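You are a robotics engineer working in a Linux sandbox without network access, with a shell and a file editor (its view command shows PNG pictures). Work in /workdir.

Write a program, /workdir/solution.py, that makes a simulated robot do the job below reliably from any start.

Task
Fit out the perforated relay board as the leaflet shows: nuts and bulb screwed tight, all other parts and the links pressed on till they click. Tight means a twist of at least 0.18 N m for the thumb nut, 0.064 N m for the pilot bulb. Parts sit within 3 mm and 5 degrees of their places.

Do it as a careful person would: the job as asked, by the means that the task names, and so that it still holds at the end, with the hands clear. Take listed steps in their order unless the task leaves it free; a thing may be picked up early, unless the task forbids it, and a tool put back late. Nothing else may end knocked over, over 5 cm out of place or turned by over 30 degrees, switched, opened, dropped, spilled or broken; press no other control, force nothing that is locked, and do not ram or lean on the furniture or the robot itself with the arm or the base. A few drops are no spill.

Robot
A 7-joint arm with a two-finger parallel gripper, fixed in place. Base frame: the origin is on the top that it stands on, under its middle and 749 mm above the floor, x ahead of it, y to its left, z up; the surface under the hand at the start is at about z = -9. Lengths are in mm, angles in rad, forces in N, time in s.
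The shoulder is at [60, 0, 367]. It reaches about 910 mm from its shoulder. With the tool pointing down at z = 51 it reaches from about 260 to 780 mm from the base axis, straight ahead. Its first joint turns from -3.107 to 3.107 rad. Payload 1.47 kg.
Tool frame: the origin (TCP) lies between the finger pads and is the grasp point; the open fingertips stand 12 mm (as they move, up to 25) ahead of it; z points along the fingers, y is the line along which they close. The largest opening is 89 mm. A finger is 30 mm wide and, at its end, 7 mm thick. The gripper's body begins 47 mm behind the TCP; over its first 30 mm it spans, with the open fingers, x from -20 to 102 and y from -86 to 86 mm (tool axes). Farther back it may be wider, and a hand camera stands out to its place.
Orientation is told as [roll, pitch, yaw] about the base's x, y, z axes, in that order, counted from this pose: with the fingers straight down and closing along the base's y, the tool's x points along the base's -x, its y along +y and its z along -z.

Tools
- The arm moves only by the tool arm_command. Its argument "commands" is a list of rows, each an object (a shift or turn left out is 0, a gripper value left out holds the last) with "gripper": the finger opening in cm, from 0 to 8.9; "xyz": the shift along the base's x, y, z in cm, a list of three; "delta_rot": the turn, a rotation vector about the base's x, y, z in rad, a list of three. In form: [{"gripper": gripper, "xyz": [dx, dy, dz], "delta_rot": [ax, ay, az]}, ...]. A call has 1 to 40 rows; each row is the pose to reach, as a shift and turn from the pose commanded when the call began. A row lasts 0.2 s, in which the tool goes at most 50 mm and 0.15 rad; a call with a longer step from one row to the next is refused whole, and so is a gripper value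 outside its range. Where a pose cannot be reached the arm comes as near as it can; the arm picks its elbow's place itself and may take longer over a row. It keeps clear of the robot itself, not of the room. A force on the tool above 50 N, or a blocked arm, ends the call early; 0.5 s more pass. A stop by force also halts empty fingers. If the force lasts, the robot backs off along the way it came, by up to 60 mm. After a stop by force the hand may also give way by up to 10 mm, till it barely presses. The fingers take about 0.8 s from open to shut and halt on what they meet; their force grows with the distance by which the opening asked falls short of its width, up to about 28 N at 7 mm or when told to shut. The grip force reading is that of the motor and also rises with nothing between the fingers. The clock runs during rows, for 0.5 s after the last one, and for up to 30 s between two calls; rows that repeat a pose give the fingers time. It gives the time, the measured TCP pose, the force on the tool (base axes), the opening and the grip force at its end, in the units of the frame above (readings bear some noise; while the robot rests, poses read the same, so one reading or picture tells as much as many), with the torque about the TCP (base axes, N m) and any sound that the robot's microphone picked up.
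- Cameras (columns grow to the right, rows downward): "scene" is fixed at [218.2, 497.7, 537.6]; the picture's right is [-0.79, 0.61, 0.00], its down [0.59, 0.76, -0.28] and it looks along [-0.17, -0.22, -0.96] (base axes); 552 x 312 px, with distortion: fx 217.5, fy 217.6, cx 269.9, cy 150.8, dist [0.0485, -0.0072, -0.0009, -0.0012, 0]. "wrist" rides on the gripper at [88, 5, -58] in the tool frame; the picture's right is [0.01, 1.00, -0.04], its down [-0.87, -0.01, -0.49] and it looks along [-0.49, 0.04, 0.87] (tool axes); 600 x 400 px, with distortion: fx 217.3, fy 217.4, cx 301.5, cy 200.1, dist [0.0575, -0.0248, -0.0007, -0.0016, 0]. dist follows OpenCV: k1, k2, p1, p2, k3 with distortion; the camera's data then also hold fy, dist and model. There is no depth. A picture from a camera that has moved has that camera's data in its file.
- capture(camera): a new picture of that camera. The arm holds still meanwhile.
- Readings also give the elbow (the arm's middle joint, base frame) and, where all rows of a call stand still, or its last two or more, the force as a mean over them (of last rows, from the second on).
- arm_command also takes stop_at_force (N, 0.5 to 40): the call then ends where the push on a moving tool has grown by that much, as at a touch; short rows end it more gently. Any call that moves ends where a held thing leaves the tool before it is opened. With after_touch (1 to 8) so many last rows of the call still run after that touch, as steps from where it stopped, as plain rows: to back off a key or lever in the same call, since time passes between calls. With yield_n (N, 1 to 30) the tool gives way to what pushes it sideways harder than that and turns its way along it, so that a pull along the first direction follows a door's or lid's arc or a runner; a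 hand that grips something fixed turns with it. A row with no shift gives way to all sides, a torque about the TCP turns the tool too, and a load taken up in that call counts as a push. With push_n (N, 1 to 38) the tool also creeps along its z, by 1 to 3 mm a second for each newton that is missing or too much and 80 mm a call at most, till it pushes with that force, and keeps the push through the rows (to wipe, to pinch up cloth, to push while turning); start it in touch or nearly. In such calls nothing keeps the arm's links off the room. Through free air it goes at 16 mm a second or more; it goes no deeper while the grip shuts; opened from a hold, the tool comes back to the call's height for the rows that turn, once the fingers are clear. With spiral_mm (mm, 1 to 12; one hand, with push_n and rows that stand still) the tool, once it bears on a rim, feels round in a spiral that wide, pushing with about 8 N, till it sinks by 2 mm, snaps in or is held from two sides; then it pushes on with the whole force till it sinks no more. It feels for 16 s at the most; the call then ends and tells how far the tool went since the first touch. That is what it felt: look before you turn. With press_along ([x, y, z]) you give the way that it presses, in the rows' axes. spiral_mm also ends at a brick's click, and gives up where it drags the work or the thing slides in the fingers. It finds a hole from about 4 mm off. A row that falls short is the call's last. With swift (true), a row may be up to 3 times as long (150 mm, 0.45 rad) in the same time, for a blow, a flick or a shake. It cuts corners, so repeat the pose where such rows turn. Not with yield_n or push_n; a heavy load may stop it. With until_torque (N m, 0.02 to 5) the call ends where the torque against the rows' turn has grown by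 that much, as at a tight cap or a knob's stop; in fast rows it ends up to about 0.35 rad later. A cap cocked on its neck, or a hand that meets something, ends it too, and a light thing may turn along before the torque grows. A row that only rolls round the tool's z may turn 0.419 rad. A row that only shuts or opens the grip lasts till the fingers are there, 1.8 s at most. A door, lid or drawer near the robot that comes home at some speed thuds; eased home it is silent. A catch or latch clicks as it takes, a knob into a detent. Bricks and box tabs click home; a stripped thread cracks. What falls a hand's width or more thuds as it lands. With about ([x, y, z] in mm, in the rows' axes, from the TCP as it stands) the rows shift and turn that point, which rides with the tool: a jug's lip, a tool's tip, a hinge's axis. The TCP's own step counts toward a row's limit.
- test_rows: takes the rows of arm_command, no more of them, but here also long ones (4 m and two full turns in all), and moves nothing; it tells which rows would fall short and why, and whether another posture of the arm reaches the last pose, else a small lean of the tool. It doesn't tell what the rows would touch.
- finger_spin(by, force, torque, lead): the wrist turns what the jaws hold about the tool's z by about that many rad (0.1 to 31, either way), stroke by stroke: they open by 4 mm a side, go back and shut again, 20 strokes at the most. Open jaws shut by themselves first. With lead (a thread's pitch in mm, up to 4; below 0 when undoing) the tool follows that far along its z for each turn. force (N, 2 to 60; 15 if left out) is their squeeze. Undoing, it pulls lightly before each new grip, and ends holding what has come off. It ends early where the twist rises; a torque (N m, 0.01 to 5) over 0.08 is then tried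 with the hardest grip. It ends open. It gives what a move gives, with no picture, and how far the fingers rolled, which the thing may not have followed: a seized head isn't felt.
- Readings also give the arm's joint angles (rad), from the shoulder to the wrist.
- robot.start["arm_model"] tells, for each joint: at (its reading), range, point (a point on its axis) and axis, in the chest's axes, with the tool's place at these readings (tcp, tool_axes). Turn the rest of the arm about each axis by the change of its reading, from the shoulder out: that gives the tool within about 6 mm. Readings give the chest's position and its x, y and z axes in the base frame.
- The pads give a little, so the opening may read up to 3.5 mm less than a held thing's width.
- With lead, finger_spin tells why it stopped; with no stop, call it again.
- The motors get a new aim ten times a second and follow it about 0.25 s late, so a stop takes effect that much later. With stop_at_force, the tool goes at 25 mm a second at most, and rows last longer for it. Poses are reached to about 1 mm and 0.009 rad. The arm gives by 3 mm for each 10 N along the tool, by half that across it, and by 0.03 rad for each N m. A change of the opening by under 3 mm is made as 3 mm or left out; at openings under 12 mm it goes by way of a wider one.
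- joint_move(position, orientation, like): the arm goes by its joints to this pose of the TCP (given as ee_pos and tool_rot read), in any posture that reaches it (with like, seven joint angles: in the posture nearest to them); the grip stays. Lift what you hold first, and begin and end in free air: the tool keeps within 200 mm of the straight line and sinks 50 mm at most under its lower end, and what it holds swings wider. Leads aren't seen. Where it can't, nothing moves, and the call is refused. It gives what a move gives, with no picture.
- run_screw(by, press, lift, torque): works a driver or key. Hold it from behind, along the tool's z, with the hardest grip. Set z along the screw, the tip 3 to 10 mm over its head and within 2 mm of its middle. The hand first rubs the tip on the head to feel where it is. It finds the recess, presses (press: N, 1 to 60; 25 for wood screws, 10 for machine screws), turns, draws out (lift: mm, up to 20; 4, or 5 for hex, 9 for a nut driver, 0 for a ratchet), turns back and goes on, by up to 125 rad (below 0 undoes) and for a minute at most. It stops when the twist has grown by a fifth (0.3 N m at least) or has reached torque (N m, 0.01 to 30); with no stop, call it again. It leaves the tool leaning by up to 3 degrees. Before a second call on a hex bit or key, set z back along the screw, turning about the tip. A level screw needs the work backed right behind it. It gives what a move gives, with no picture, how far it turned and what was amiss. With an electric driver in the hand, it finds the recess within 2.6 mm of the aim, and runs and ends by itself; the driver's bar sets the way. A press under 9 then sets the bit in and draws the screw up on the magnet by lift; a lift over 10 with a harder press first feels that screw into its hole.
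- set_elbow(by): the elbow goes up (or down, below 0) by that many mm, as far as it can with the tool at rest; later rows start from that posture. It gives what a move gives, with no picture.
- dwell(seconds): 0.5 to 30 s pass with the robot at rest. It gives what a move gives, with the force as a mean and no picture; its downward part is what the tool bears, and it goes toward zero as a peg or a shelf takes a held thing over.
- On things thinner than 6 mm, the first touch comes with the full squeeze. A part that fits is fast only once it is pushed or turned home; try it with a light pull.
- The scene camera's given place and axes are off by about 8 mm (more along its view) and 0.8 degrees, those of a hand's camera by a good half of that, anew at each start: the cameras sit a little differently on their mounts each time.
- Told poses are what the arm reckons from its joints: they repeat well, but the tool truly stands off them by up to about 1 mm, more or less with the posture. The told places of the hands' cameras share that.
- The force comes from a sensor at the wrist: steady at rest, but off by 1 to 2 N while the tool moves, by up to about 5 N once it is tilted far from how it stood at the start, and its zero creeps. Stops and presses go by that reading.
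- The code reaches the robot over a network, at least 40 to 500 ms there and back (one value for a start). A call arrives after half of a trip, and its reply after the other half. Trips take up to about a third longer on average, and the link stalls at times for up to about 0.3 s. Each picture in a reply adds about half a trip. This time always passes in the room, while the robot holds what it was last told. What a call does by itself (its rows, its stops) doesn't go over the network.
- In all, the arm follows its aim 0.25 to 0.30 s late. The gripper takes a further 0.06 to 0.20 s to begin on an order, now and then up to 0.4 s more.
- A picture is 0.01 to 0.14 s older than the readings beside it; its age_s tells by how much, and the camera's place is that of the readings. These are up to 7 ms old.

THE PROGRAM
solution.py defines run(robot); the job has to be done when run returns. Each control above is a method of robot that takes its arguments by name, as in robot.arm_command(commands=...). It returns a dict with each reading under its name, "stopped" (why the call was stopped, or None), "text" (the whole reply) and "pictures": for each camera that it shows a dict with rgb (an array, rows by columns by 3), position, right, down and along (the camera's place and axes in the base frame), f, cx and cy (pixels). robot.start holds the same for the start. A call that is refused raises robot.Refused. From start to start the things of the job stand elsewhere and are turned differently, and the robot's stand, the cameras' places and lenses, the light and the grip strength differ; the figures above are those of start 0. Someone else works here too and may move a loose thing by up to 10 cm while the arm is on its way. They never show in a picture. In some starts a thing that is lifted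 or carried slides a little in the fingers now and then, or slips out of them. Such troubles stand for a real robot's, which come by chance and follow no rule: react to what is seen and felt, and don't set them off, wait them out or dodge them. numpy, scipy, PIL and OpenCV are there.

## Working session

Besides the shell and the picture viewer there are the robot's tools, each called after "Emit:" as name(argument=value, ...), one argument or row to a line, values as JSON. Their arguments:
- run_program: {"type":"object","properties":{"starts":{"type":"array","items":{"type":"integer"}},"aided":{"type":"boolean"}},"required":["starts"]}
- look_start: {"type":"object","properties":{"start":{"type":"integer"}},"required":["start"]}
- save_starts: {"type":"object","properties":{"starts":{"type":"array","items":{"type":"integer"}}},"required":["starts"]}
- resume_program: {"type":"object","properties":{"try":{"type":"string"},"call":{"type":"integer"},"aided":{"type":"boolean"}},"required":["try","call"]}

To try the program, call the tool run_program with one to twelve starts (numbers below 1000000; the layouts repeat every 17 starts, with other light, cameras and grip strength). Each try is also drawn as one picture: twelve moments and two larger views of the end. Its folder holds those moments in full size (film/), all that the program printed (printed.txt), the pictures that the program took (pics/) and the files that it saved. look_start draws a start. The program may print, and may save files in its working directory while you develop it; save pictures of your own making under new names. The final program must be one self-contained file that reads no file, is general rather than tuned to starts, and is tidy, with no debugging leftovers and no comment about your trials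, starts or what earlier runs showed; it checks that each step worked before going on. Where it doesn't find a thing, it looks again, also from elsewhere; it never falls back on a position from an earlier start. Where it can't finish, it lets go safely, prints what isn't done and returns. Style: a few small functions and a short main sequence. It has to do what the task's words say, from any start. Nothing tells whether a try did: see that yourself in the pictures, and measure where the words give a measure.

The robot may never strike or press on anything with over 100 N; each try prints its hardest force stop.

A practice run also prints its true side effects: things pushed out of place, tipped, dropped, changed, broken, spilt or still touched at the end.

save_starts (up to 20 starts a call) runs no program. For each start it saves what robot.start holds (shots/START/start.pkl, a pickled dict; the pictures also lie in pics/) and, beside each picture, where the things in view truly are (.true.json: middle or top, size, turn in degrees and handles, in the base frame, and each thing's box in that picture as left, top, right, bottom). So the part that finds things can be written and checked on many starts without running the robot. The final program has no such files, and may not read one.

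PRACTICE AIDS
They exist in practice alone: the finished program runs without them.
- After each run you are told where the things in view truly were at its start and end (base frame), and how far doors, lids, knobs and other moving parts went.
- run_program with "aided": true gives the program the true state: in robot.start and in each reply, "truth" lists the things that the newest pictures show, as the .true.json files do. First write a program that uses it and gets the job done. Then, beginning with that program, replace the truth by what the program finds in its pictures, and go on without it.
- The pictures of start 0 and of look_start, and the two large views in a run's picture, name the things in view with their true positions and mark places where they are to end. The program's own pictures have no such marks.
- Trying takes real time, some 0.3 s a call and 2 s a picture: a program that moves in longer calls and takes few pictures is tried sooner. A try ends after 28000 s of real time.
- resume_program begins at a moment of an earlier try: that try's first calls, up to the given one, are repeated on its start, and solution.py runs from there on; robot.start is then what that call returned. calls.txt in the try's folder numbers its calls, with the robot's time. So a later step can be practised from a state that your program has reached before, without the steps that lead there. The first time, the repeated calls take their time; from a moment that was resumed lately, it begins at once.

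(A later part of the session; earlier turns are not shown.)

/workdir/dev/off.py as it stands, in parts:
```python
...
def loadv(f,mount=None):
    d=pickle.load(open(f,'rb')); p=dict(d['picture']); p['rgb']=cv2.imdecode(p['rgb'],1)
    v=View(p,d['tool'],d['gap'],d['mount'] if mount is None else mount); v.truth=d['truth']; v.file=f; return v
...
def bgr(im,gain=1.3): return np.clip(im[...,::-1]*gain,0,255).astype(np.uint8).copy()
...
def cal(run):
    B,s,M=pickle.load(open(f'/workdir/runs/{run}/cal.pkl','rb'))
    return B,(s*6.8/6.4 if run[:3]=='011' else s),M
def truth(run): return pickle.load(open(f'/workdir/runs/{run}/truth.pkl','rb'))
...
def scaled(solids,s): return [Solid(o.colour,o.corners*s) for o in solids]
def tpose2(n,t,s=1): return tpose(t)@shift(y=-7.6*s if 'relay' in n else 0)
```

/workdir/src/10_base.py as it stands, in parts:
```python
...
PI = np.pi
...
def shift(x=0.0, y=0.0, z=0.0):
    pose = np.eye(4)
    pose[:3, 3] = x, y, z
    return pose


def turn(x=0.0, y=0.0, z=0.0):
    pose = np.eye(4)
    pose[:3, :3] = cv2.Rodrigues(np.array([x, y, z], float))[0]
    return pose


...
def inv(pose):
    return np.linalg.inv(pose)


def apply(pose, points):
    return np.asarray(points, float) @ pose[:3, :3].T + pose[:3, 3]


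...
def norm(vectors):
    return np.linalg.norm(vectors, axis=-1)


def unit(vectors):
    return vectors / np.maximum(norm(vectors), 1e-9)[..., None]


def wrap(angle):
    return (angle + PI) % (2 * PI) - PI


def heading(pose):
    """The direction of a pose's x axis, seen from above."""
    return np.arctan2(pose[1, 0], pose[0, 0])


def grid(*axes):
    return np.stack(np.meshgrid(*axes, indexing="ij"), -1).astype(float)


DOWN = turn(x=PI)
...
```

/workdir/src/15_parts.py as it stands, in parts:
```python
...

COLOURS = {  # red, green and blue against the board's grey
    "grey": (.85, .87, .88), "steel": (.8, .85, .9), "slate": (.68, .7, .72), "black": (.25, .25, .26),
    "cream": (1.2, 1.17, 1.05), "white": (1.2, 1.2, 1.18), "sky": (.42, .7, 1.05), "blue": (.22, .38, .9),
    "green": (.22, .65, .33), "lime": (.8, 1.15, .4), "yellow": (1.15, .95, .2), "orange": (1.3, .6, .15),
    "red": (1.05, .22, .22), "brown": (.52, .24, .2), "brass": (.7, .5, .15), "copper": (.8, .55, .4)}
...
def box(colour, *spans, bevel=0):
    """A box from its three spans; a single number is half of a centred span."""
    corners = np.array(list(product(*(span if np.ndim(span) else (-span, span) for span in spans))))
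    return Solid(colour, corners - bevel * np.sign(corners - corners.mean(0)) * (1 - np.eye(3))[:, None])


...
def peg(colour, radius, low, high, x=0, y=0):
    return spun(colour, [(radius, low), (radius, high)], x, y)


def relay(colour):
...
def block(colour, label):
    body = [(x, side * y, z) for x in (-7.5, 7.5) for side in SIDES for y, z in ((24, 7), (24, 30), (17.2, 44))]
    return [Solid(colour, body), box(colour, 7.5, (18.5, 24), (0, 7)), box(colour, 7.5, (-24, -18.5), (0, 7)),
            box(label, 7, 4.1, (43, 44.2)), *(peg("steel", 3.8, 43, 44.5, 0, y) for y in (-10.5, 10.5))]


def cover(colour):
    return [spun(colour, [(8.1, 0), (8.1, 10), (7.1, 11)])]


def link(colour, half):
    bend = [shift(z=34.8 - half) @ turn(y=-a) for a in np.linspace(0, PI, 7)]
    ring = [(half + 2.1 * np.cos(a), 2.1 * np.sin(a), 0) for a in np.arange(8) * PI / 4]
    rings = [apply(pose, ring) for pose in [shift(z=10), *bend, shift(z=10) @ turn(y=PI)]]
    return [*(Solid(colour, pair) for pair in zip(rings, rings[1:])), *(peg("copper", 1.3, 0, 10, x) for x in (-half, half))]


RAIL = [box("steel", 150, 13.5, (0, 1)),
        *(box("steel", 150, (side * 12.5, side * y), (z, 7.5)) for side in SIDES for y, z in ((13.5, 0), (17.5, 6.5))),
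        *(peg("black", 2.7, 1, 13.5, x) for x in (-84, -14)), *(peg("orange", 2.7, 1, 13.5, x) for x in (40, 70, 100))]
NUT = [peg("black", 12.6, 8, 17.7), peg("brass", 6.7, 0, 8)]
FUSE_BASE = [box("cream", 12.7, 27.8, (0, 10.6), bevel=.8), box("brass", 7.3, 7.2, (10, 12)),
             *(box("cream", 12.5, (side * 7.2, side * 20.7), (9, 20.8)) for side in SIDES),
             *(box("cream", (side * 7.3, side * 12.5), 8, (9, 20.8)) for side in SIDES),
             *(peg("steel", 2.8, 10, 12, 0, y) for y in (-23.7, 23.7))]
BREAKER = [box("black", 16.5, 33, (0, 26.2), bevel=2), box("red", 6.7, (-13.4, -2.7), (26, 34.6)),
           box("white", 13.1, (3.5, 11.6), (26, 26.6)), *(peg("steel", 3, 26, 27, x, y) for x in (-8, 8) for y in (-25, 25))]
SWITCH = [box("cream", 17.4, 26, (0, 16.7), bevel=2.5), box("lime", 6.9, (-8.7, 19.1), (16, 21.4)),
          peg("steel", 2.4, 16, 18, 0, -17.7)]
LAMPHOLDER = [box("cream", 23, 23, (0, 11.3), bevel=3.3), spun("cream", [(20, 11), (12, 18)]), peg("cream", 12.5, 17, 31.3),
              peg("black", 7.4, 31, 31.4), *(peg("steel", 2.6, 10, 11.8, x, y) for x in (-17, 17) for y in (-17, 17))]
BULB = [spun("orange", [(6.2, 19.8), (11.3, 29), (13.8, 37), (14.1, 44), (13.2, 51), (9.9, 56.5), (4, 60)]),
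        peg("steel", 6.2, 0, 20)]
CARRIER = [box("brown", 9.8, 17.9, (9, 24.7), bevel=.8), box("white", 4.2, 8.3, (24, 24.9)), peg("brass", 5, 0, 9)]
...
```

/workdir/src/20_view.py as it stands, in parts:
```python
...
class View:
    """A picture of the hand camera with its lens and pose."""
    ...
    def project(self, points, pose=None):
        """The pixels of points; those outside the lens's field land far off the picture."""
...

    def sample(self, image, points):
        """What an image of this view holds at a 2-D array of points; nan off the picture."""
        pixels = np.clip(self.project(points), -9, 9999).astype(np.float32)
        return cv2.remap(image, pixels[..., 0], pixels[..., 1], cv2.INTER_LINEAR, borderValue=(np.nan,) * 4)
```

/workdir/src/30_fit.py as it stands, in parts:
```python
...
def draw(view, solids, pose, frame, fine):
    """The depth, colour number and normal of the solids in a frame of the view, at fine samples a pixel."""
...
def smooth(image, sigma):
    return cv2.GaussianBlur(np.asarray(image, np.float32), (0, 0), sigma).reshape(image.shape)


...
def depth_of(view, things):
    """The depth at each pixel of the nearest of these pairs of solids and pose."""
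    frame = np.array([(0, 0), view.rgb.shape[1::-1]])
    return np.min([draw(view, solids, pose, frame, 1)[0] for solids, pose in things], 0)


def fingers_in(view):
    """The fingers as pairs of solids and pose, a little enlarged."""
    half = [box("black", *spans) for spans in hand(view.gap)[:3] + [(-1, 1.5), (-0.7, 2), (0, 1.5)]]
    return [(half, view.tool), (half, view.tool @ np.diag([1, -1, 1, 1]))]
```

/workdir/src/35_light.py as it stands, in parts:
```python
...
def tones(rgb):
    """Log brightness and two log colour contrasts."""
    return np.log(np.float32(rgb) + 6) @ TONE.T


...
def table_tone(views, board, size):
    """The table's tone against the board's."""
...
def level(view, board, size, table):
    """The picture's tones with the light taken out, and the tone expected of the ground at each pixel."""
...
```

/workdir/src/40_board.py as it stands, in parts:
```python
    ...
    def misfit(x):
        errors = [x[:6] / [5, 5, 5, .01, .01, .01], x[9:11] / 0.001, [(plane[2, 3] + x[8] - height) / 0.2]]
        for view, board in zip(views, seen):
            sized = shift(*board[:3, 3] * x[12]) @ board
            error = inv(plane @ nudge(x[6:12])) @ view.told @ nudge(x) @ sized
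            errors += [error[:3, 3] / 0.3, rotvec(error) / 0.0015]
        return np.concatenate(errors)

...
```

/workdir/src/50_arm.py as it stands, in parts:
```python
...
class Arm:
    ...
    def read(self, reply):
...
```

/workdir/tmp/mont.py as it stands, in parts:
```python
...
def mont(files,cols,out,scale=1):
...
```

View /workdir/tmp/a.png

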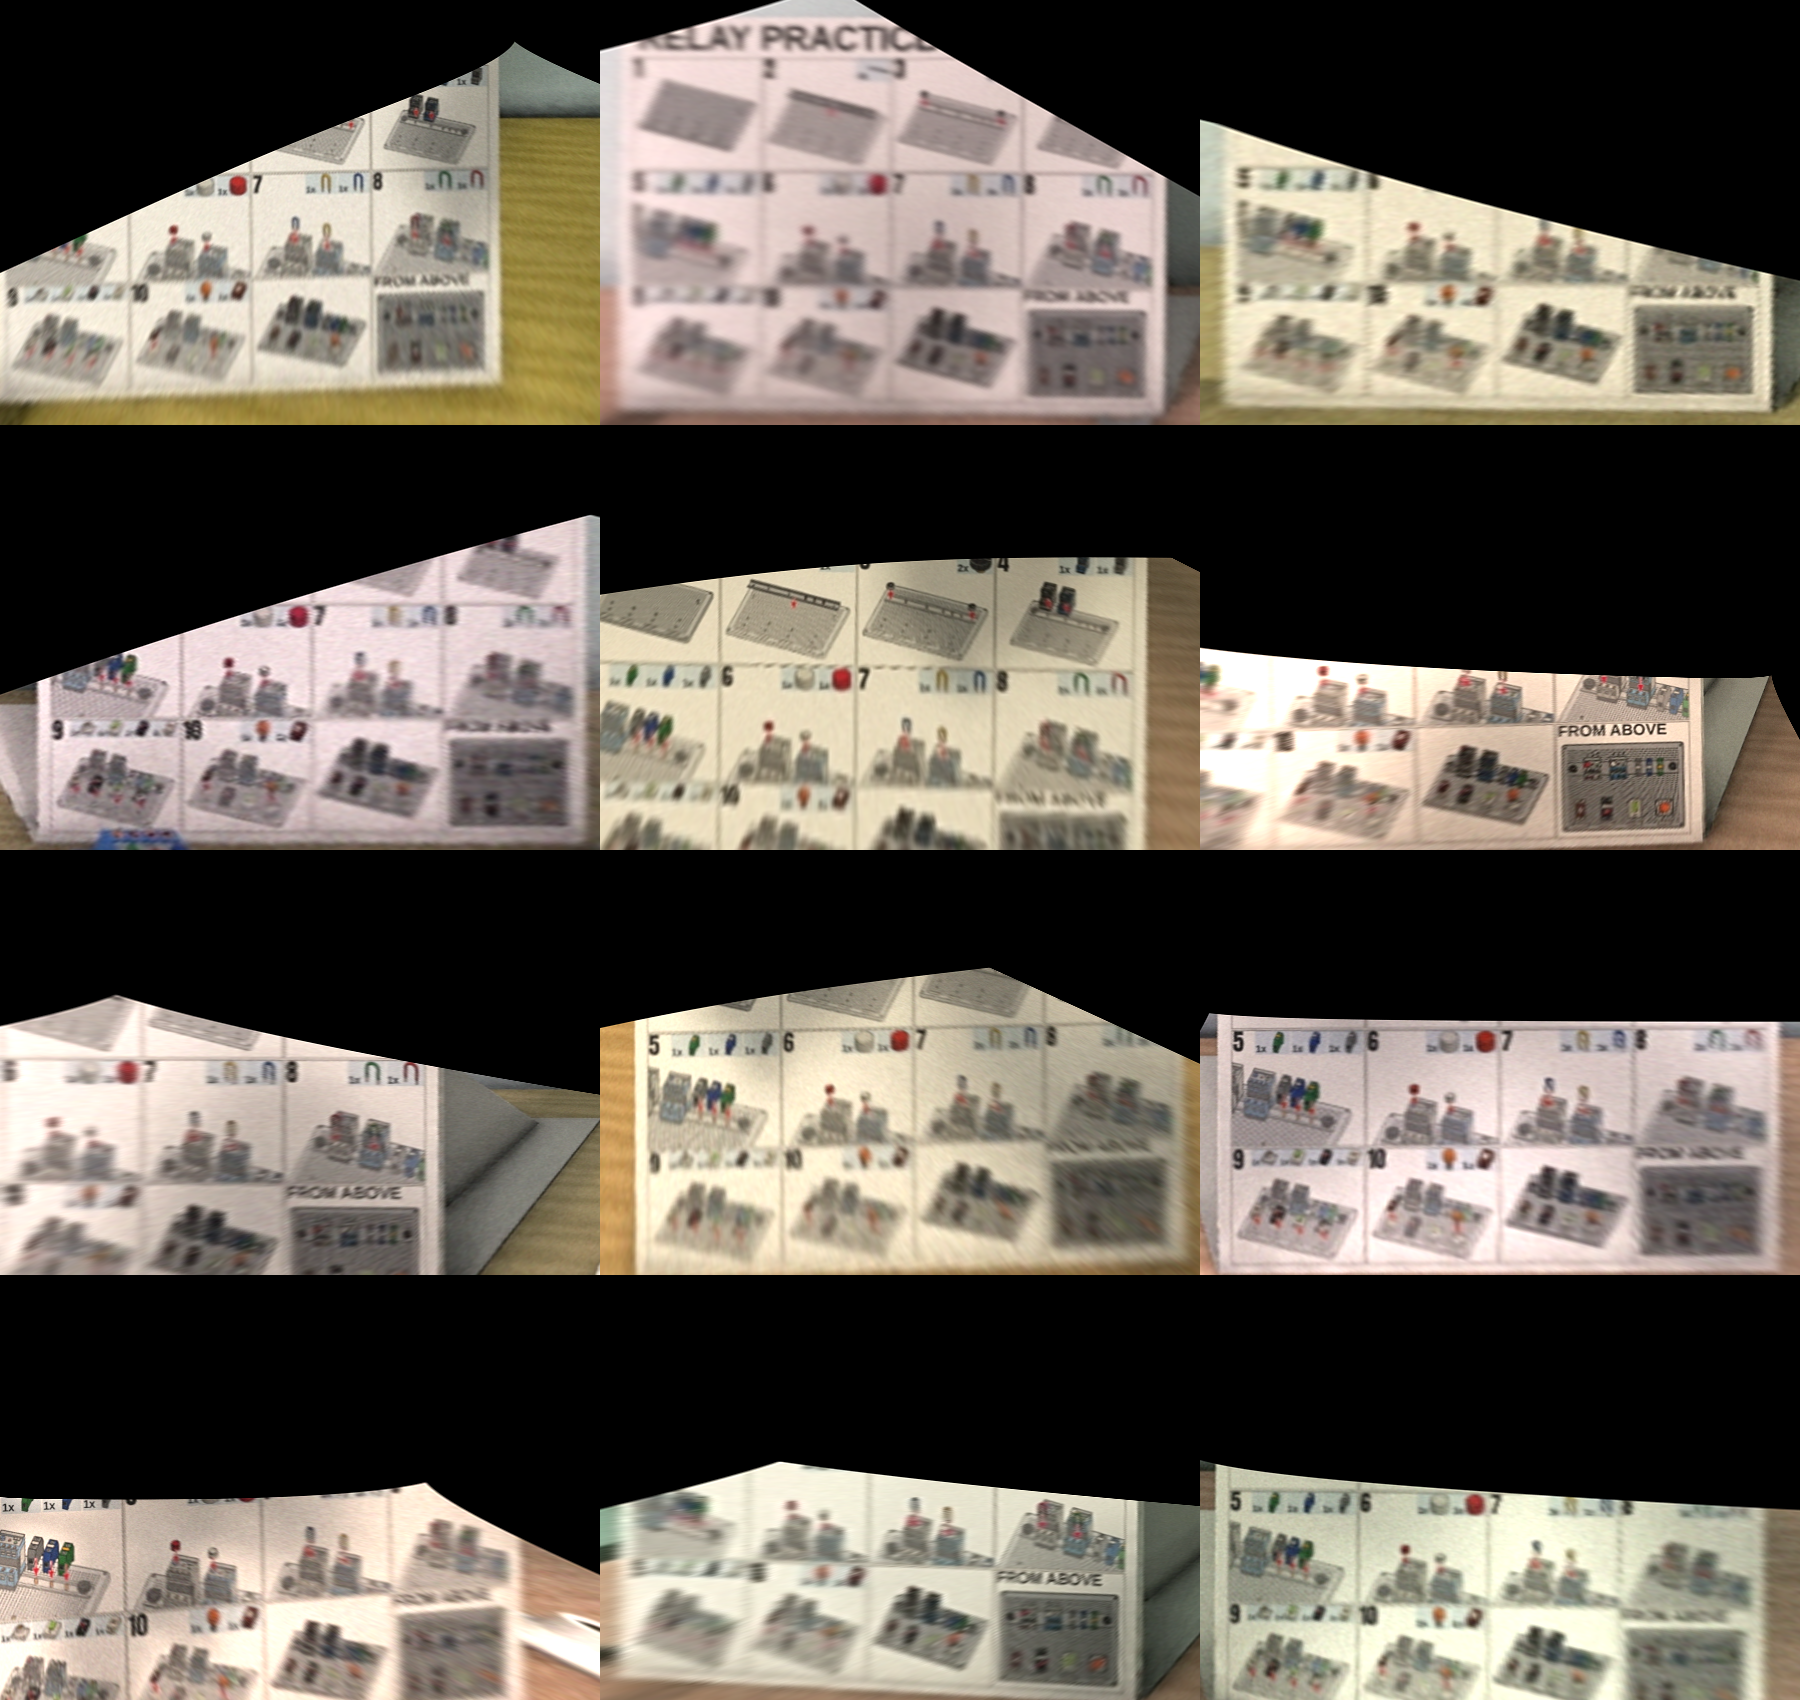

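```bash
cd /workdir && python3 - <<'E'
import re
s=open('src/15_parts.py').read()
a=s.index('COLOURS = {'); b=s.index('SIDES =')
s=s[:a]+'''COLOURS = {  # red, green and blue where the board's grey reads 100
    "grey": (98, 97, 94), "steel": (97, 97, 96), "slate": (77, 75, 72), "black": (33, 32, 31),
    "cream": (131, 127, 118), "white": (135, 133, 128), "sky": (48, 72, 104), "blue": (34, 46, 84),
    "green": (34, 66, 35), "lime": (110, 136, 69), "yellow": (130, 105, 28), "orange": (130, 66, 26),
    "red": (118, 38, 30), "brown": (78, 44, 33), "brass": (55, 44, 24), "copper": (82, 57, 40)}
'''+s[b:]
open('src/15_parts.py','w').write(s)
s=open('src/20_view.py').read()
a=s.index('    def sample(')
s=s[:a]+'''    def sample(self, image, points, fine=1, outside=np.nan):
        """What an image of this view holds at a grid of points, made that many times finer."""
        pixels = cv2.resize(np.float32(np.clip(self.project(points), -9999, 9999)), None, fx=fine, fy=fine)
        return cv2.remap(image, pixels, None, cv2.INTER_LINEAR, borderValue=(outside,) * 4)


SKY = 1e5


def overhead(origin, reach, step):
    """A blank view from far above a pose, with one pixel for each step."""
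    count, axes = int(reach / step), (origin @ DOWN)[:3, :3].T
    picture = dict(zip(("right", "down", "along"), axes), position=apply(origin, (0, 0, SKY)),
                   f=SKY / step, cx=count, cy=count, rgb=np.zeros((2 * count + 1,) * 2))
    return View(picture, None, None, np.eye(4))
'''
open('src/20_view.py','w').write(s)
E
cat > src/37_find.py <<'E'


def likeness(view, colour):
    """For each pixel, how surely it shows this colour rather than the ground or anything else."""
    def bell(tone, spreads):
        way, strength = unit(tone[..., 1:] + np.float32([0.05, 0])), norm(tone[..., 1:])
        light, u, v = np.moveaxis(view.tones - tone, -1, 0)
        along = (u * way[..., 0] + v * way[..., 1]) / (0.06 + spreads[0] * strength)
        across = (v * way[..., 0] - u * way[..., 1]) / (0.04 + spreads[1] * strength)
        return np.exp(-0.5 * ((light / 0.3) ** 2 + along ** 2 + across ** 2))

    own = bell(tones(COLOURS[colour]) - tones((100, 100, 100)), (0.35, 0.12))
    return own / (own + bell(view.ground - np.float32([0.1, 0, 0]), (0.1, 0.02)) + 0.05)


# ---------------------------------------------------------------- finding parts

CELL = 2.0


def outline(solids, rest):
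    """Marks by which a shape is known from above: for each colour its weight and points; last, points just beside it."""
    view = overhead(np.eye(4), max(norm(apply(rest, solid.corners)).max() for solid in solids) + 8, 1)
    depth, colours, _ = draw(view, solids, rest, np.array([(0, 0), view.rgb.shape]), 1)
    away, nearest = ndimage.distance_transform_edt(colours < 0, return_indices=True)
    points = apply(view.pose, view.rays * depth[tuple(nearest)][..., None])
    areas = np.bincount(colours[colours >= 0])
    patches = [(colour, colours == colour) for colour in np.argsort(-areas) if areas[colour] > 30]
    marks = []
    for colour, patch in patches + [(patches[0][0], abs(away - 4.5) < 1)]:
        inset = ndimage.distance_transform_edt(patch)
        spots = np.random.default_rng(0).permutation(points[inset >= min(2, inset.max() / 2)])[:40]
        marks.append((list(COLOURS)[colour], areas[colour] ** 0.25, spots))
    return marks


def search(views, solids, rest, folds, ground, reach):
    """The score and pose of the best place for a shape that rests on the ground, within reach of its origin."""
    marks = outline(solids, rest)
    radius = norm(marks[-1][2][:, :2]).max()
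    counts = np.ceil((np.array(reach) + radius) / (4 * CELL)) + 1
    nodes = grid(*(np.arange(-count, count + 1) * 4 * CELL for count in counts), [0])[:, :, 0]
    cells = cv2.resize(nodes, None, fx=4, fy=4)
    weights = [np.float32(usable * np.maximum(-unit(view.rays) @ view.pose[2, :3], 0) ** 6) for view, usable in views]

    def evidence(colour, heights):
        images = [np.dstack([likeness(view, colour) * weight, weight]) for (view, _), weight in zip(views, weights)]
        sums = np.array([sum(view.sample(image, apply(ground @ shift(z=height), nodes), 4, 0)
                             for (view, _), image in zip(views, images)) for height in heights])
        return sums[..., 0] / (sums[..., 1] + 0.01)

    stacks = []
    for colour, _, spots in marks:
        heights, levels = np.unique((spots[:, 2] / 3).round() * 3, return_inverse=True)
        stacks.append((evidence(colour, heights), levels))
    stacks[-1] = 1 - stacks[-1][0], stacks[-1][1]
    promise = smooth(stacks[0][0][np.bincount(stacks[0][1]).argmax()], min(radius, 30) / CELL / 2)
    promise *= (abs(cells[..., :2]) <= reach).all(2)
    places = np.flatnonzero(promise > 0.3 * promise.max())
    best = 0, ground @ rest
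    for yaw in np.arange(0, 2 * PI / folds, min(2.5 / radius, 0.15)):
        scores = np.zeros(len(places))
        for (_, weight, spots), (stack, levels) in zip(marks, stacks):
            offsets = np.c_[levels, (apply(turn(z=yaw), spots)[:, :2] / CELL).round()] @ stack.strides // stack.itemsize
            scores += weight * np.log(stack.take(offsets.astype(int)[:, None] + places).mean(0) + 0.03)
        score = np.exp(scores.max(initial=-np.inf) / sum(weight for _, weight, _ in marks))
        if score > best[0]:
            best = score, ground @ shift(*cells.reshape(-1, 3)[places[scores.argmax()]]) @ turn(z=yaw) @ rest
    return best
E
cat > dev/sh.py <<'E'
# name: shape, folds, perch
SH={'blue overload relay':(relay('sky'),1,0),'grey overload relay':(relay('grey'),1,0),'mounting rail':(RAIL,1,11.5),'safety breaker':(BREAKER,1,0),'surface switch':(SWITCH,1,0),'pilot bulb':(BULB,24,4),'batten lampholder':(LAMPHOLDER,4,0),'fuse base':(FUSE_BASE,2,0),'blue terminal block':(block('blue','white'),2,0),'green terminal block':(block('green','yellow'),2,0),'fuse carrier':(CARRIER,2,11),'grey terminal block':(block('slate','white'),2,0),'red dial cover':(cover('red'),24,0),'red terminal link':(link('red',8),2,9),'green terminal link':(link('green',8),2,9),'blue terminal link':(link('blue',5.2),2,9),'yellow terminal link':(link('yellow',5.2),2,9),'thumb nut 0':(NUT,24,0),'thumb nut 1':(NUT,24,0),'white dial cover':(cover('white'),24,0)}
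E
cat > tmp/t5.py <<'E'
exec(open('dev/off.py').read()); exec(open('dev/sh.py').read())
for n in map(int,sys.argv[1:]):
    r='015_start%d'%n; B,s,M=cal(r); V=[loadv(f,M) for f in sorted(glob.glob(f'runs/{r}/v*.pkl'))[:21]]; T=truth(r); t0=time.time()
    op=np.isinf(depth_of(V[0],fingers_in(V[0])))
    for v in V: v.open=op; v.rays=V[0].rays
    tt=table_tone(V[3:8],B,s); V=V[8:21]
    fixed=[([box('grey',165*s,120*s,(-16,0))],B),([box('black',(-100,140),177,(64,115)),peg('black',118,-20,64)],np.eye(4)),([box('white',235,(-5,320),(-5,5))],B@shift(0,200,-16)@turn(x=PI/3))]
    W=[]
    for v in V: v.tones,v.ground=level(v,B,s,tt); W.append((v,op&np.isinf(depth_of(v,fixed))))
    out=[]
    for k,(S,folds,perch) in SH.items():
        S=scaled(S,s); sc,P=search(W,S,shift(z=perch*s),folds,B@shift(0,-10,-16),(540,270))
        for v,u in W: u&=np.isinf(depth_of(v,[(S,P)]))
        es=[(norm((P-tpose2(k,t,s))[:2,3]),np.degrees(wrap((heading(P)-np.radians(t['yaw']))*folds)/folds)) for m,t in T.items() if m[:9]==k[:9] and m[-1]==k[-1] or 'nut' in m and 'nut' in k]
        e=min(es) if es else (np.nan,0)
        out.append('%s %.2f%s'%(k[:3]+k.split()[-1][:3],sc,'' if e[0]<3 and abs(e[1])<8 else ' E(%.0f,%.0f)'%e))
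    print(n,'%.0fs'%(time.time()-t0),' '.join(out),flush=True)
E
(OMP_NUM_THREADS=1 python3 tmp/t5.py 17 18 > tmp/o1.txt 2>&1 &  OMP_NUM_THREADS=1 python3 tmp/t5.py 20 24 > tmp/o2.txt 2>&1; wait; cat tmp/o1.txt tmp/o2.txt)
```

```text
17 32s blurel 0.69 grerel 0.69 mourai 0.92 safbre 0.84 surswi 0.91 pilbul 0.68 E(nan,0) batlam 0.70 E(nan,0) fusbas 0.77 blublo 0.82 greblo 0.77 fuscar 0.71 E(nan,0) greblo 0.74 E(3,-9) redcov 0.93 redlin 0.78 E(65,9) grelin 0.72 E(288,83) blulin 0.87 yellin 0.75 E(171,0) thu0 0.87 thu1 0.80 E(254,-3) whicov 0.94
18 32s blurel 0.68 E(99,11) grerel 0.61 E(98,-11) mourai 0.81 safbre 0.84 surswi 0.95 pilbul 0.72 E(264,0) batlam 0.56 E(537,-6) fusbas 0.73 blublo 0.80 greblo 0.78 fuscar 0.71 greblo 0.92 redcov 0.92 redlin 0.77 E(2,9) grelin 0.67 E(322,86) blulin 0.87 yellin 0.86 E(502,0) thu0 0.93 thu1 0.92 whicov 0.98
20 31s blurel 0.68 grerel 0.70 mourai 0.84 safbre 0.87 surswi 0.94 pilbul 0.68 E(806,-0) batlam 0.68 E(3,-1) fusbas 0.75 blublo 0.80 greblo 0.84 fuscar 0.66 E(0,12) greblo 0.92 redcov 0.91 redlin 0.80 E(677,-77) grelin 0.75 E(231,-85) blulin 0.91 yellin 0.73 E(712,-60) thu0 0.95 thu1 0.94 whicov 0.96
24 32s blurel 0.59 E(76,-1) grerel 0.53 E(554,62) mourai 0.92 safbre 0.83 surswi 0.92 pilbul 0.68 E(nan,0) batlam 0.62 E(nan,0) fusbas 0.72 blublo 0.80 greblo 0.84 fuscar 0.68 E(1,-16) greblo 0.88 redcov 0.74 redlin 0.80 E(678,78) grelin 0.94 blulin 0.92 yellin 0.75 E(1,-25) thu0 0.95 thu1 0.78 E(3,7) whicov 0.99
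```

```bash
cd /workdir && cat > dev/surv.py <<'E'
exec(open('dev/off.py').read()); exec(open('dev/sh.py').read())
def load(n):
    r='015_start%d'%n; B,s,M=cal(r); V=[loadv(f,M) for f in sorted(glob.glob(f'runs/{r}/v*.pkl'))[:21]]; T={**pickle.load(open(f'runs/{r}/truth2.pkl','rb')),**truth(r)}
    op=np.isinf(depth_of(V[0],fingers_in(V[0])))
    for v in V: v.open=op; v.rays=V[0].rays
    tt=table_tone(V[3:8],B,s); V=V[8:21]
    fixed=[([box('grey',165*s,120*s,(-16,0))],B),([box('black',(-100,140),177,(64,115)),peg('black',118,-20,64)],np.eye(4)),([box('white',235,(-5,320),(-5,5))],B@shift(0,200,-16)@turn(x=PI/3))]
    W=[]
    for v in V: v.tones,v.ground=level(v,B,s,tt); W.append((v,op&np.isinf(depth_of(v,fixed))))
    return B,s,W,T,tt
E
cat > tmp/t6.py <<'E'
exec(open('dev/surv.py').read())
rows=[]
for n in (17,18,20,24):
    B,s,W,T,tt=load(n); print(n,tt); row=[]
    for i in (1,9):
        v=W[i][0]; rgb=np.exp(v.tones@inv(TONE).T)*106-6
        row.append(bgr(rgb,1.6)[50:350,100:500])
        L=np.array([likeness(v,c) for c in COLOURS]); C=np.array(list(COLOURS.values()))
        row.append(bgr(C[L.argmax(0)]*L.max(0)[...,None]+(1-L.max(0)[...,None])*np.array([60,0,60]),1.8)[50:350,100:500])
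    rows.append(np.hstack(row))
cv2.imwrite('tmp/a.png',np.vstack(rows))
E
python3 tmp/t6.py
```

```text
17 [-0.48  0.61  0.24]
18 [-0.31  0.26 -0.03]
20 [-0.43  0.29  0.11]
24 [-0.3   0.23  0.06]
```

View /workdir/tmp/a.png

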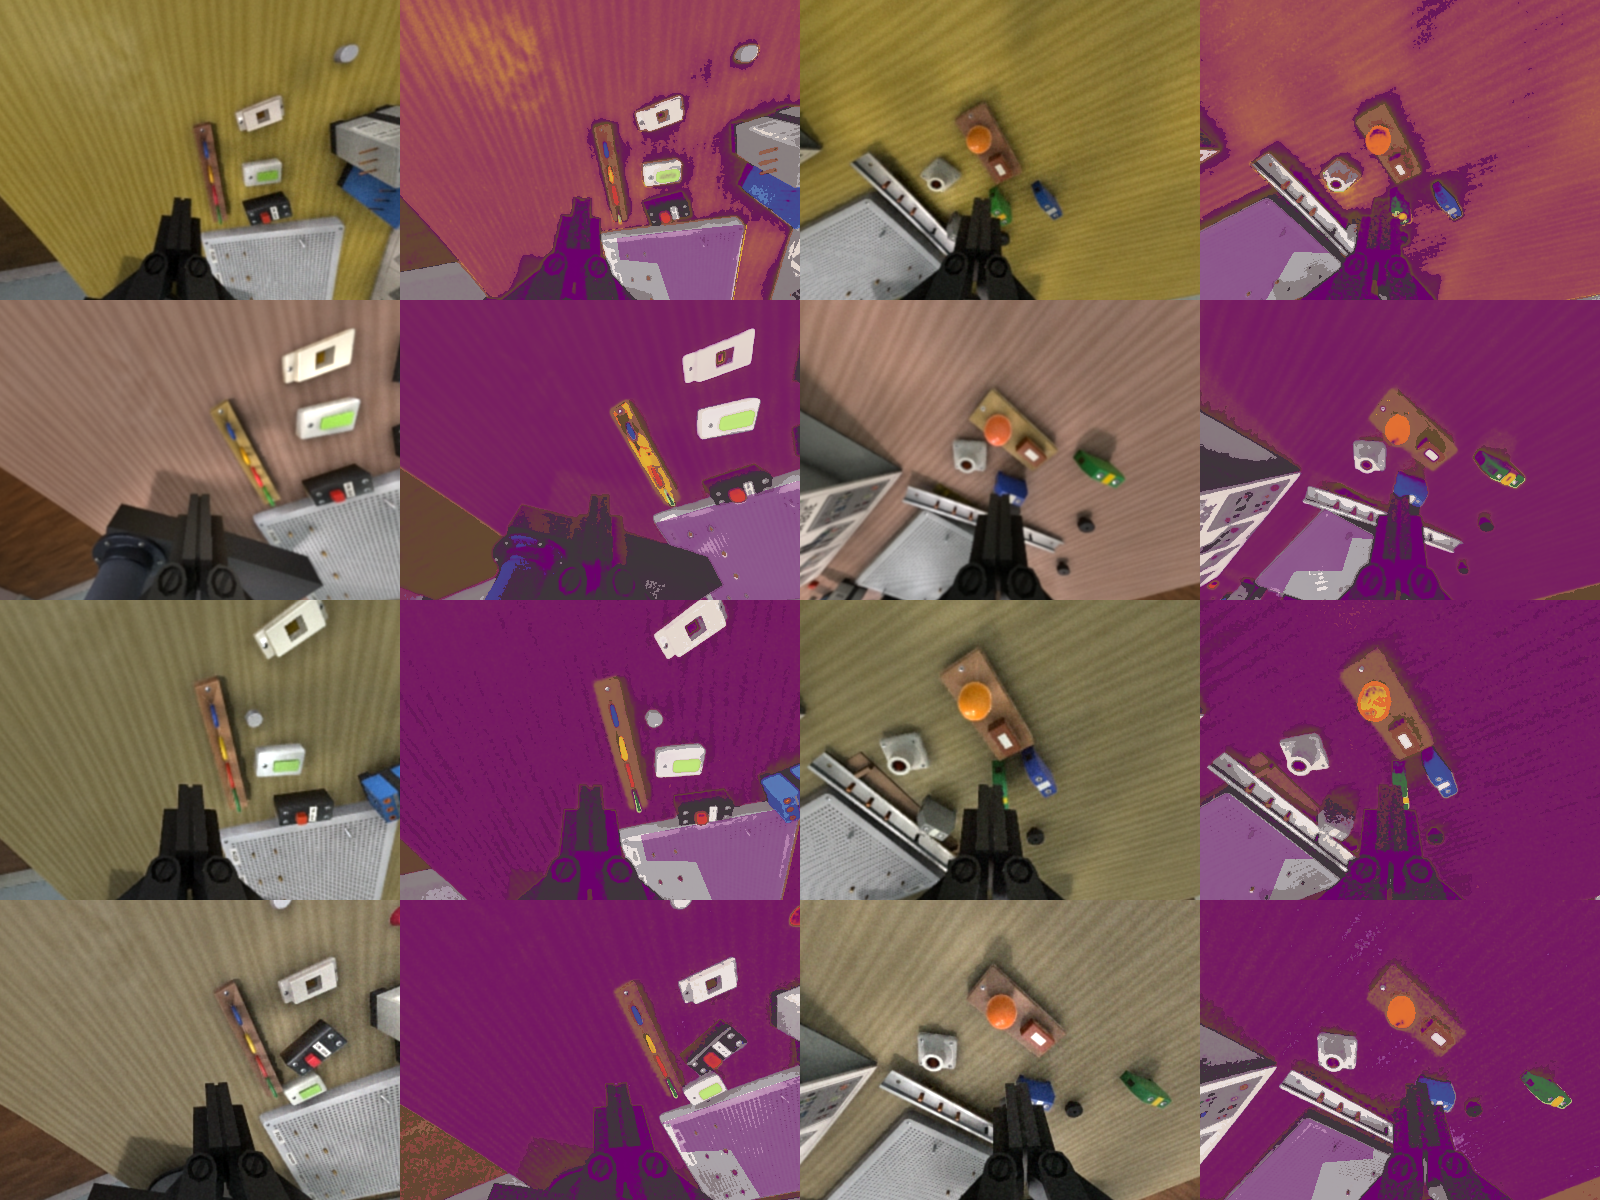

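```bash
cd /workdir && cat > tmp/t7.py <<'E'
exec(open('dev/surv.py').read())
D={}; TP={}
for n in [17,18,20,24,26,27,28,30,31,32,33,9]:
    B,s,W,T,tt=load(n); print(n,[k for k in SH if k not in T])
    for k,(S,folds,perch) in SH.items():
        if k not in T or (n,k) in ((24,'grey overload relay'),(20,'surface switch')): continue
        S=scaled(S,s); P=tpose2(k,T[k],s)
        for c,w,sp in outline(S,np.eye(4))[:-1]+([('rack',0,np.array([(x,y,10) for x in (-12,0,12) for y in (-8,8)]))] if 'link' in k else [('rack',0,np.array([(x,y,8) for x in (-16,16) for y in (-10,0,10)]))] if 'carrier' in k else []):
            for v,u in W:
                w=v.pose[:3,3]-apply(P,sp[0])
                if w[2]<.85*norm(w): continue
                x=v.sample(np.where(u[...,None],v.tones,np.nan).astype(np.float32),apply(P,sp)[None])[0]
                D.setdefault((c,k),[]).extend(np.insert(x[np.isfinite(x).all(1)],3,n,1))
pickle.dump(D,open('tmp/colours.pkl','wb'))
for k in sorted(D):
    a=np.array(D[k])[:,:3]; q=np.percentile(a,[16,50,84],axis=0); print(k[0],k[1][:4]+k[1][-6:],q[1],'+-',(q[2]-q[0])/2,((np.exp(np.linalg.solve(TONE,q[1]))*106-6)).round())
E
python3 tmp/t7.py; python3 -c "import matplotlib; print(matplotlib.__version__)"
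```

```text
17 ['pilot bulb', 'batten lampholder', 'fuse carrier']
18 []
20 []
24 ['pilot bulb', 'batten lampholder']
26 []
27 ['pilot bulb', 'batten lampholder', 'fuse carrier']
28 []
30 []
31 ['pilot bulb', 'batten lampholder', 'fuse carrier']
32 []
33 []
9 ['pilot bulb', 'batten lampholder']
black battholder [-1.52  0.99  0.14] +- [0.37 0.33 0.14] [38. 20.  5.]
black blue relay [-0.38 -0.12 -0.01] +- [0.35 0.24 0.04] [61. 66. 73.]
black grey relay [-0.3   0.06  0.01] +- [0.43 0.09 0.02] [76. 73. 69.]
black moung rail [-0.77  0.03 -0.  ] +- [0.28 0.03 0.02] [44. 43. 42.]
black safereaker [-0.97  0.04  0.  ] +- [0.33 0.07 0.02] [35. 34. 33.]
black thum nut 0 [-1.02  0.05  0.01] +- [0.18 0.06 0.02] [34. 33. 31.]
black thum nut 1 [-0.87  0.05  0.  ] +- [0.24 0.06 0.02] [40. 39. 37.]
blue blue relay [-0.4  -0.41 -0.08] +- [0.2  0.24 0.03] [49. 60. 92.]
blue blue block [-0.46 -0.49 -0.11] +- [0.22 0.2  0.06] [44. 55. 93.]
blue bluel link [-0.6  -0.36 -0.1 ] +- [0.18 0.2  0.05] [41. 48. 73.]
blue grey relay [-0.4  -0.52 -0.08] +- [0.24 0.2  0.04] [ 45.  61. 101.]
brass fusee base [-0.51  0.35  0.08] +- [0.59 0.34 0.11] [73. 62. 42.]
brown fusearrier [-0.55  0.5  -0.09] +- [0.2  0.1  0.03] [85. 51. 39.]
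copper blue relay [-0.58  0.34 -0.03] +- [0.26 0.29 0.05] [70. 52. 41.]
copper grey relay [-0.49  0.42  0.01] +- [0.3  0.19 0.06] [82. 59. 42.]
cream battholder [0.19 0.04 0.01] +- [0.25 0.03 0.01] [126. 123. 119.]
cream fusee base [0.25 0.09 0.02] +- [0.21 0.04 0.01] [138. 132. 120.]
cream surfswitch [0.22 0.06 0.02] +- [0.21 0.03 0.02] [131. 128. 120.]
green blue relay [-0.4  -0.03  0.34] +- [0.17 0.13 0.14] [55. 88. 57.]
green gree block [-0.55  0.    0.41] +- [0.24 0.16 0.13] [46. 79. 46.]
green greel link [-0.6   0.13  0.38] +- [0.21 0.17 0.07] [49. 73. 40.]
green grey relay [-0.53 -0.06  0.41] +- [0.15 0.09 0.11] [45. 81. 49.]
grey blue relay [-0.06  0.03  0.01] +- [0.21 0.05 0.02] [95. 95. 91.]
grey grey relay [-0.07  0.05  0.01] +- [0.24 0.05 0.02] [96. 93. 89.]
lime surfswitch [0.   0.31 0.33] +- [0.2  0.08 0.09] [109. 133.  69.]
orange blue relay [-0.32  0.34 -0.06] +- [0.3  0.51 0.07] [94. 67. 56.]
orange grey relay [-0.33  0.59  0.01] +- [0.4  0.36 0.07] [109.  70.  44.]
orange moung rail [-0.29  0.7   0.  ] +- [0.24 0.27 0.11] [124.  74.  42.]
orange pilot bulb [-0.44  1.04  0.15] +- [0.29 0.27 0.19] [128.  71.  25.]
rack bluel link [-0.49  0.4   0.06] +- [0.19 0.08 0.07] [78. 62. 42.]
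rack fusearrier [-0.53  0.38 -0.  ] +- [0.18 0.1  0.04] [76. 56. 42.]
rack greel link [-0.39  0.36  0.05] +- [0.16 0.08 0.09] [85. 69. 48.]
rack red l link [-0.42  0.4   0.02] +- [0.18 0.1  0.07] [86. 65. 46.]
rack yelll link [-0.44  0.42  0.07] +- [0.17 0.1  0.08] [83. 66. 43.]
red red  cover [-0.61  0.77 -0.36] +- [0.23 0.31 0.19] [110.  37.  33.]
red red l link [-0.58  0.72 -0.27] +- [0.21 0.12 0.16] [104.  42.  34.]
red safereaker [-0.51  0.84 -0.34] +- [0.21 0.19 0.14] [126.  42.  34.]
sky blue relay [-0.23 -0.36  0.  ] +- [0.23 0.28 0.04] [ 59.  79. 103.]
slate grey block [-0.13  0.03  0.01] +- [0.21 0.04 0.01] [89. 88. 84.]
steel battholder [-0.08  0.04  0.01] +- [0.26 0.03 0.01] [94. 93. 89.]
steel blue block [-0.15 -0.01  0.  ] +- [0.29 0.03 0.02] [85. 85. 85.]
steel fusee base [-0.24  0.08  0.02] +- [0.42 0.04 0.02] [82. 79. 73.]
steel gree block [-0.13 -0.    0.02] +- [0.3  0.03 0.02] [86. 89. 86.]
steel grey block [-0.1   0.01  0.01] +- [0.29 0.02 0.01] [90. 90. 89.]
steel moung rail [ 0.08  0.02 -0.  ] +- [0.29 0.02 0.01] [111. 109. 107.]
steel safereaker [-0.19  0.    0.01] +- [0.31 0.02 0.01] [81. 82. 81.]
white blue block [0.34 0.03 0.01] +- [0.2  0.03 0.01] [146. 145. 140.]
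white fusearrier [0.41 0.06 0.01] +- [0.16 0.04 0.01] [159. 154. 147.]
white grey block [0.4  0.05 0.01] +- [0.18 0.02 0.01] [156. 153. 146.]
white safereaker [0.21 0.05 0.02] +- [0.22 0.02 0.01] [128. 126. 119.]
white whit cover [0.18 0.04 0.01] +- [0.14 0.02 0.01] [123. 121. 116.]
yellow gree block [-0.16  0.98  0.42] +- [0.23 0.25 0.11] [147. 121.  32.]
yellow yelll link [-0.31  0.85  0.29] +- [0.2  0.13 0.07] [119.  92.  32.]Traceback (most recent call last):
  File "<string>", line 1, in <module>
    import matplotlib; print(matplotlib.__version__)
    ^^^^^^^^^^^^^^^^^
ModuleNotFoundError: No module named 'matplotlib'
```

```bash
cd /workdir && python3 - <<'E'
s=open('src/15_parts.py').read()
a=s.index('COLOURS = {'); b=s.index('SIDES =')
s=s[:a]+'''COLOURS = {  # red, green and blue where the board's grey reads 100
    "grey": (96, 95, 91), "steel": (104, 104, 102), "slate": (87, 85, 82), "black": (36, 35, 33),
    "cream": (131, 127, 119), "white": (140, 138, 132), "sky": (52, 76, 106), "blue": (40, 52, 92),
    "green": (45, 78, 43), "lime": (109, 133, 69), "yellow": (130, 103, 30), "orange": (135, 72, 27),
    "red": (114, 39, 33), "brown": (85, 50, 39), "brass": (70, 56, 34), "copper": (82, 57, 40), "wood": (82, 63, 44)}
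'''+s[b:]
open('src/15_parts.py','w').write(s)
s=open('src/37_find.py').read()
a=s.index('def likeness'); b=s.index('# ------')
s=s[:a]+'''def misfit(seen, tone, looseness=1):
    """Minus the log of how likely a surface of that tone is to look as seen."""
    way, strength = unit(tone[..., 1:]), looseness * norm(tone[..., 1:])
    light, u, v = np.moveaxis(seen - tone, -1, 0)
    along, across = np.hypot(0.06, 0.3 * strength), np.hypot(0.035, 0.13 * strength)
    squares = (light / 0.3) ** 2 + ((u * way[..., 0] + v * way[..., 1]) / along) ** 2
    return (squares + ((v * way[..., 0] - u * way[..., 1]) / across) ** 2) / 2 + np.log(along * across / 0.002) / 2


def likeness(view, colour):
    """For each pixel, how well this colour explains it against the best of all colours and the ground."""
    if not hasattr(view, "like"):
        costs = {name: misfit(view.tones, tones(rgb) - tones((100, 100, 100))) for name, rgb in COLOURS.items()}
        costs["wood"] -= 0.7
        least = np.min([*costs.values(), misfit(view.tones, view.ground + np.float32([-0.1, 0.01, 0]), 0.4) - 1], 0).clip(max=4)
        view.like = {name: np.float16(np.exp(least - cost)) for name, cost in costs.items()}
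    return view.like[colour]


'''+s[b:]
open('src/37_find.py','w').write(s)
E
cat > tmp/t5.py <<'E'
exec(open('dev/surv.py').read())
for n in map(int,sys.argv[1:]):
    t0=time.time(); B,s,W,T,tt=load(n); out=[]; err=[]; R={}
    for k,(S,folds,perch) in SH.items():
        S=scaled(S,s); sc,P=search(W,S,shift(z=perch*s),folds,B@shift(0,-10,-16),(540,270)); R[k]=P
        for v,u in W: u&=~ndimage.binary_dilation(np.isfinite(depth_of(v,[(S,P)])),iterations=2)
        es=[(norm((P-tpose2(k,t,s))[:2,3]),np.degrees(wrap((heading(P)-np.radians(t['yaw']))*folds)/folds)) for m,t in T.items() if m==k or 'nut' in m and 'nut' in k]
        e=min(es) if es else (0,0)
        out.append('%2.0f'%(sc*100))
        if e[0]>3.5 or abs(e[1])>9: err.append(k[:4]+k.split()[-1][:3]+'(%.0f,%.0f)'%e)
    pickle.dump(R,open(f'tmp/det{n}.pkl','wb'))
    print('%2d'%n,'%.0fs'%(time.time()-t0),' '.join(out),*err,flush=True)
E
cat > tmp/par.sh <<'E'
export OMP_NUM_THREADS=1 OPENBLAS_NUM_THREADS=1
python3 $1 17 18 20 24 26 27 > tmp/o1.txt 2>&1 & python3 $1 28 30 31 32 33 9 > tmp/o2.txt 2>&1; wait; cat tmp/o1.txt tmp/o2.txt
E
echo "       br gr ra bk sw bu lh fb bb gb ca sb rc rl gl bl yl n0 n1 wc"; bash tmp/par.sh tmp/t5.py
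```

```text
       br gr ra bk sw bu lh fb bb gb ca sb rc rl gl bl yl n0 n1 wc
17 20s 55 58 76 80 91 88 63 62 69 78 76 81 98 91 77 87 94 95 82 71 thum1(254,-3)
18 20s 57 72 75 80 96 82 50 64 85 71 88 95 100 96 80 87 88 99 98 99 mounrai(4,0) greelin(4,0) yelllin(509,-85)
20 20s 58 60 76 86 87 88 62 66 82 80 89 90 100 91 97 94 91 100 99 92
24 19s 50 60 86 86 88 91 61 49 84 86 83 87 71 96 100 98 97 100 83 101 fusebas(642,74)
26 18s 60 64 83 88 93 76 59 43 77 74 90 78 80 96 58 83 81 100 98 87 pilobul(9,-0) battlam(620,-43) fusebas(614,41) greelin(659,0) yelllin(722,-42)
27 19s 57 44 75 89 89 57 48 68 86 75 98 87 96 82 93 83 96 101 92 101 greyblo(4,2) red cov(5,7) yelllin(725,17)
28 20s 59 56 80 73 93 98 55 69 85 89 95 89 58 67 82 84 82 100 99 93 red cov(215,-1) red lin(5,-59) yelllin(19,86)
30 18s 52 48 72 78 95 92 53 55 79 77 85 84 89 68 59 86 93 95 93 99 battlam(135,-14) thum1(5,-6)
31 16s 54 60 73 76 92 88 54 74 87 77 95 94 99 97 61 85 89 99 99 94
32 20s 58 56 92 61 89 86 62 72 81 73 91 80 88 91 99 92 95 96 86 101 battlam(513,-37) greyblo(369,14)
33 19s 55 58 76 93 97 93 51 61 78 74 85 89 99 87 91 83 83 99 97 100 greelin(5,-8)
 9 19s 64 66 88 90 92 88 55 51 93 85 91 83 101 43 96 93 94 101 100 99 fusebas(615,33)
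```

```bash
cd /workdir && cat > tmp/t8.py <<'E'
exec(open('dev/surv.py').read())
rows=[]
for n,k,found in [(17,'thumb nut 0',0),(18,'yellow terminal link',1),(26,'pilot bulb',0),(26,'green terminal link',0),(26,'yellow terminal link',1),(27,'yellow terminal link',1),(28,'red dial cover',0),(28,'yellow terminal link',0),(9,'red terminal link',0),(30,'batten lampholder',0),(27,'red dial cover',0),(24,'fuse base',0)]:
    B,s,W,T,tt=load(n); S=scaled(SH[k][0],s); P=pickle.load(open(f'tmp/det{n}.pkl','rb'))[k] if found else tpose2(k,T[k],s)
    c=apply(P,outline(S,np.eye(4))[0][2].mean(0)); col=outline(S,np.eye(4))[0][0]
    W.sort(key=lambda e:-unit(e[0].pose[:3,3]-c)[2]); row=[]
    for v,u in W[:3]:
        p=v.project(c); rgb=np.exp(v.tones@inv(TONE).T)*106-6
        for im in (bgr(rgb,1.6),np.uint8(np.dstack([~u*120,likeness(v,col)*255,likeness(v,col)*255]))):
            row.append(cv2.resize(cv2.getRectSubPix(im,(70,70),tuple(map(float,p))),(140,140)))
    rows.append(np.hstack(row))
mont(rows,2,'tmp/a.png')
E
python3 tmp/t8.py
```

```text
(no output)
```

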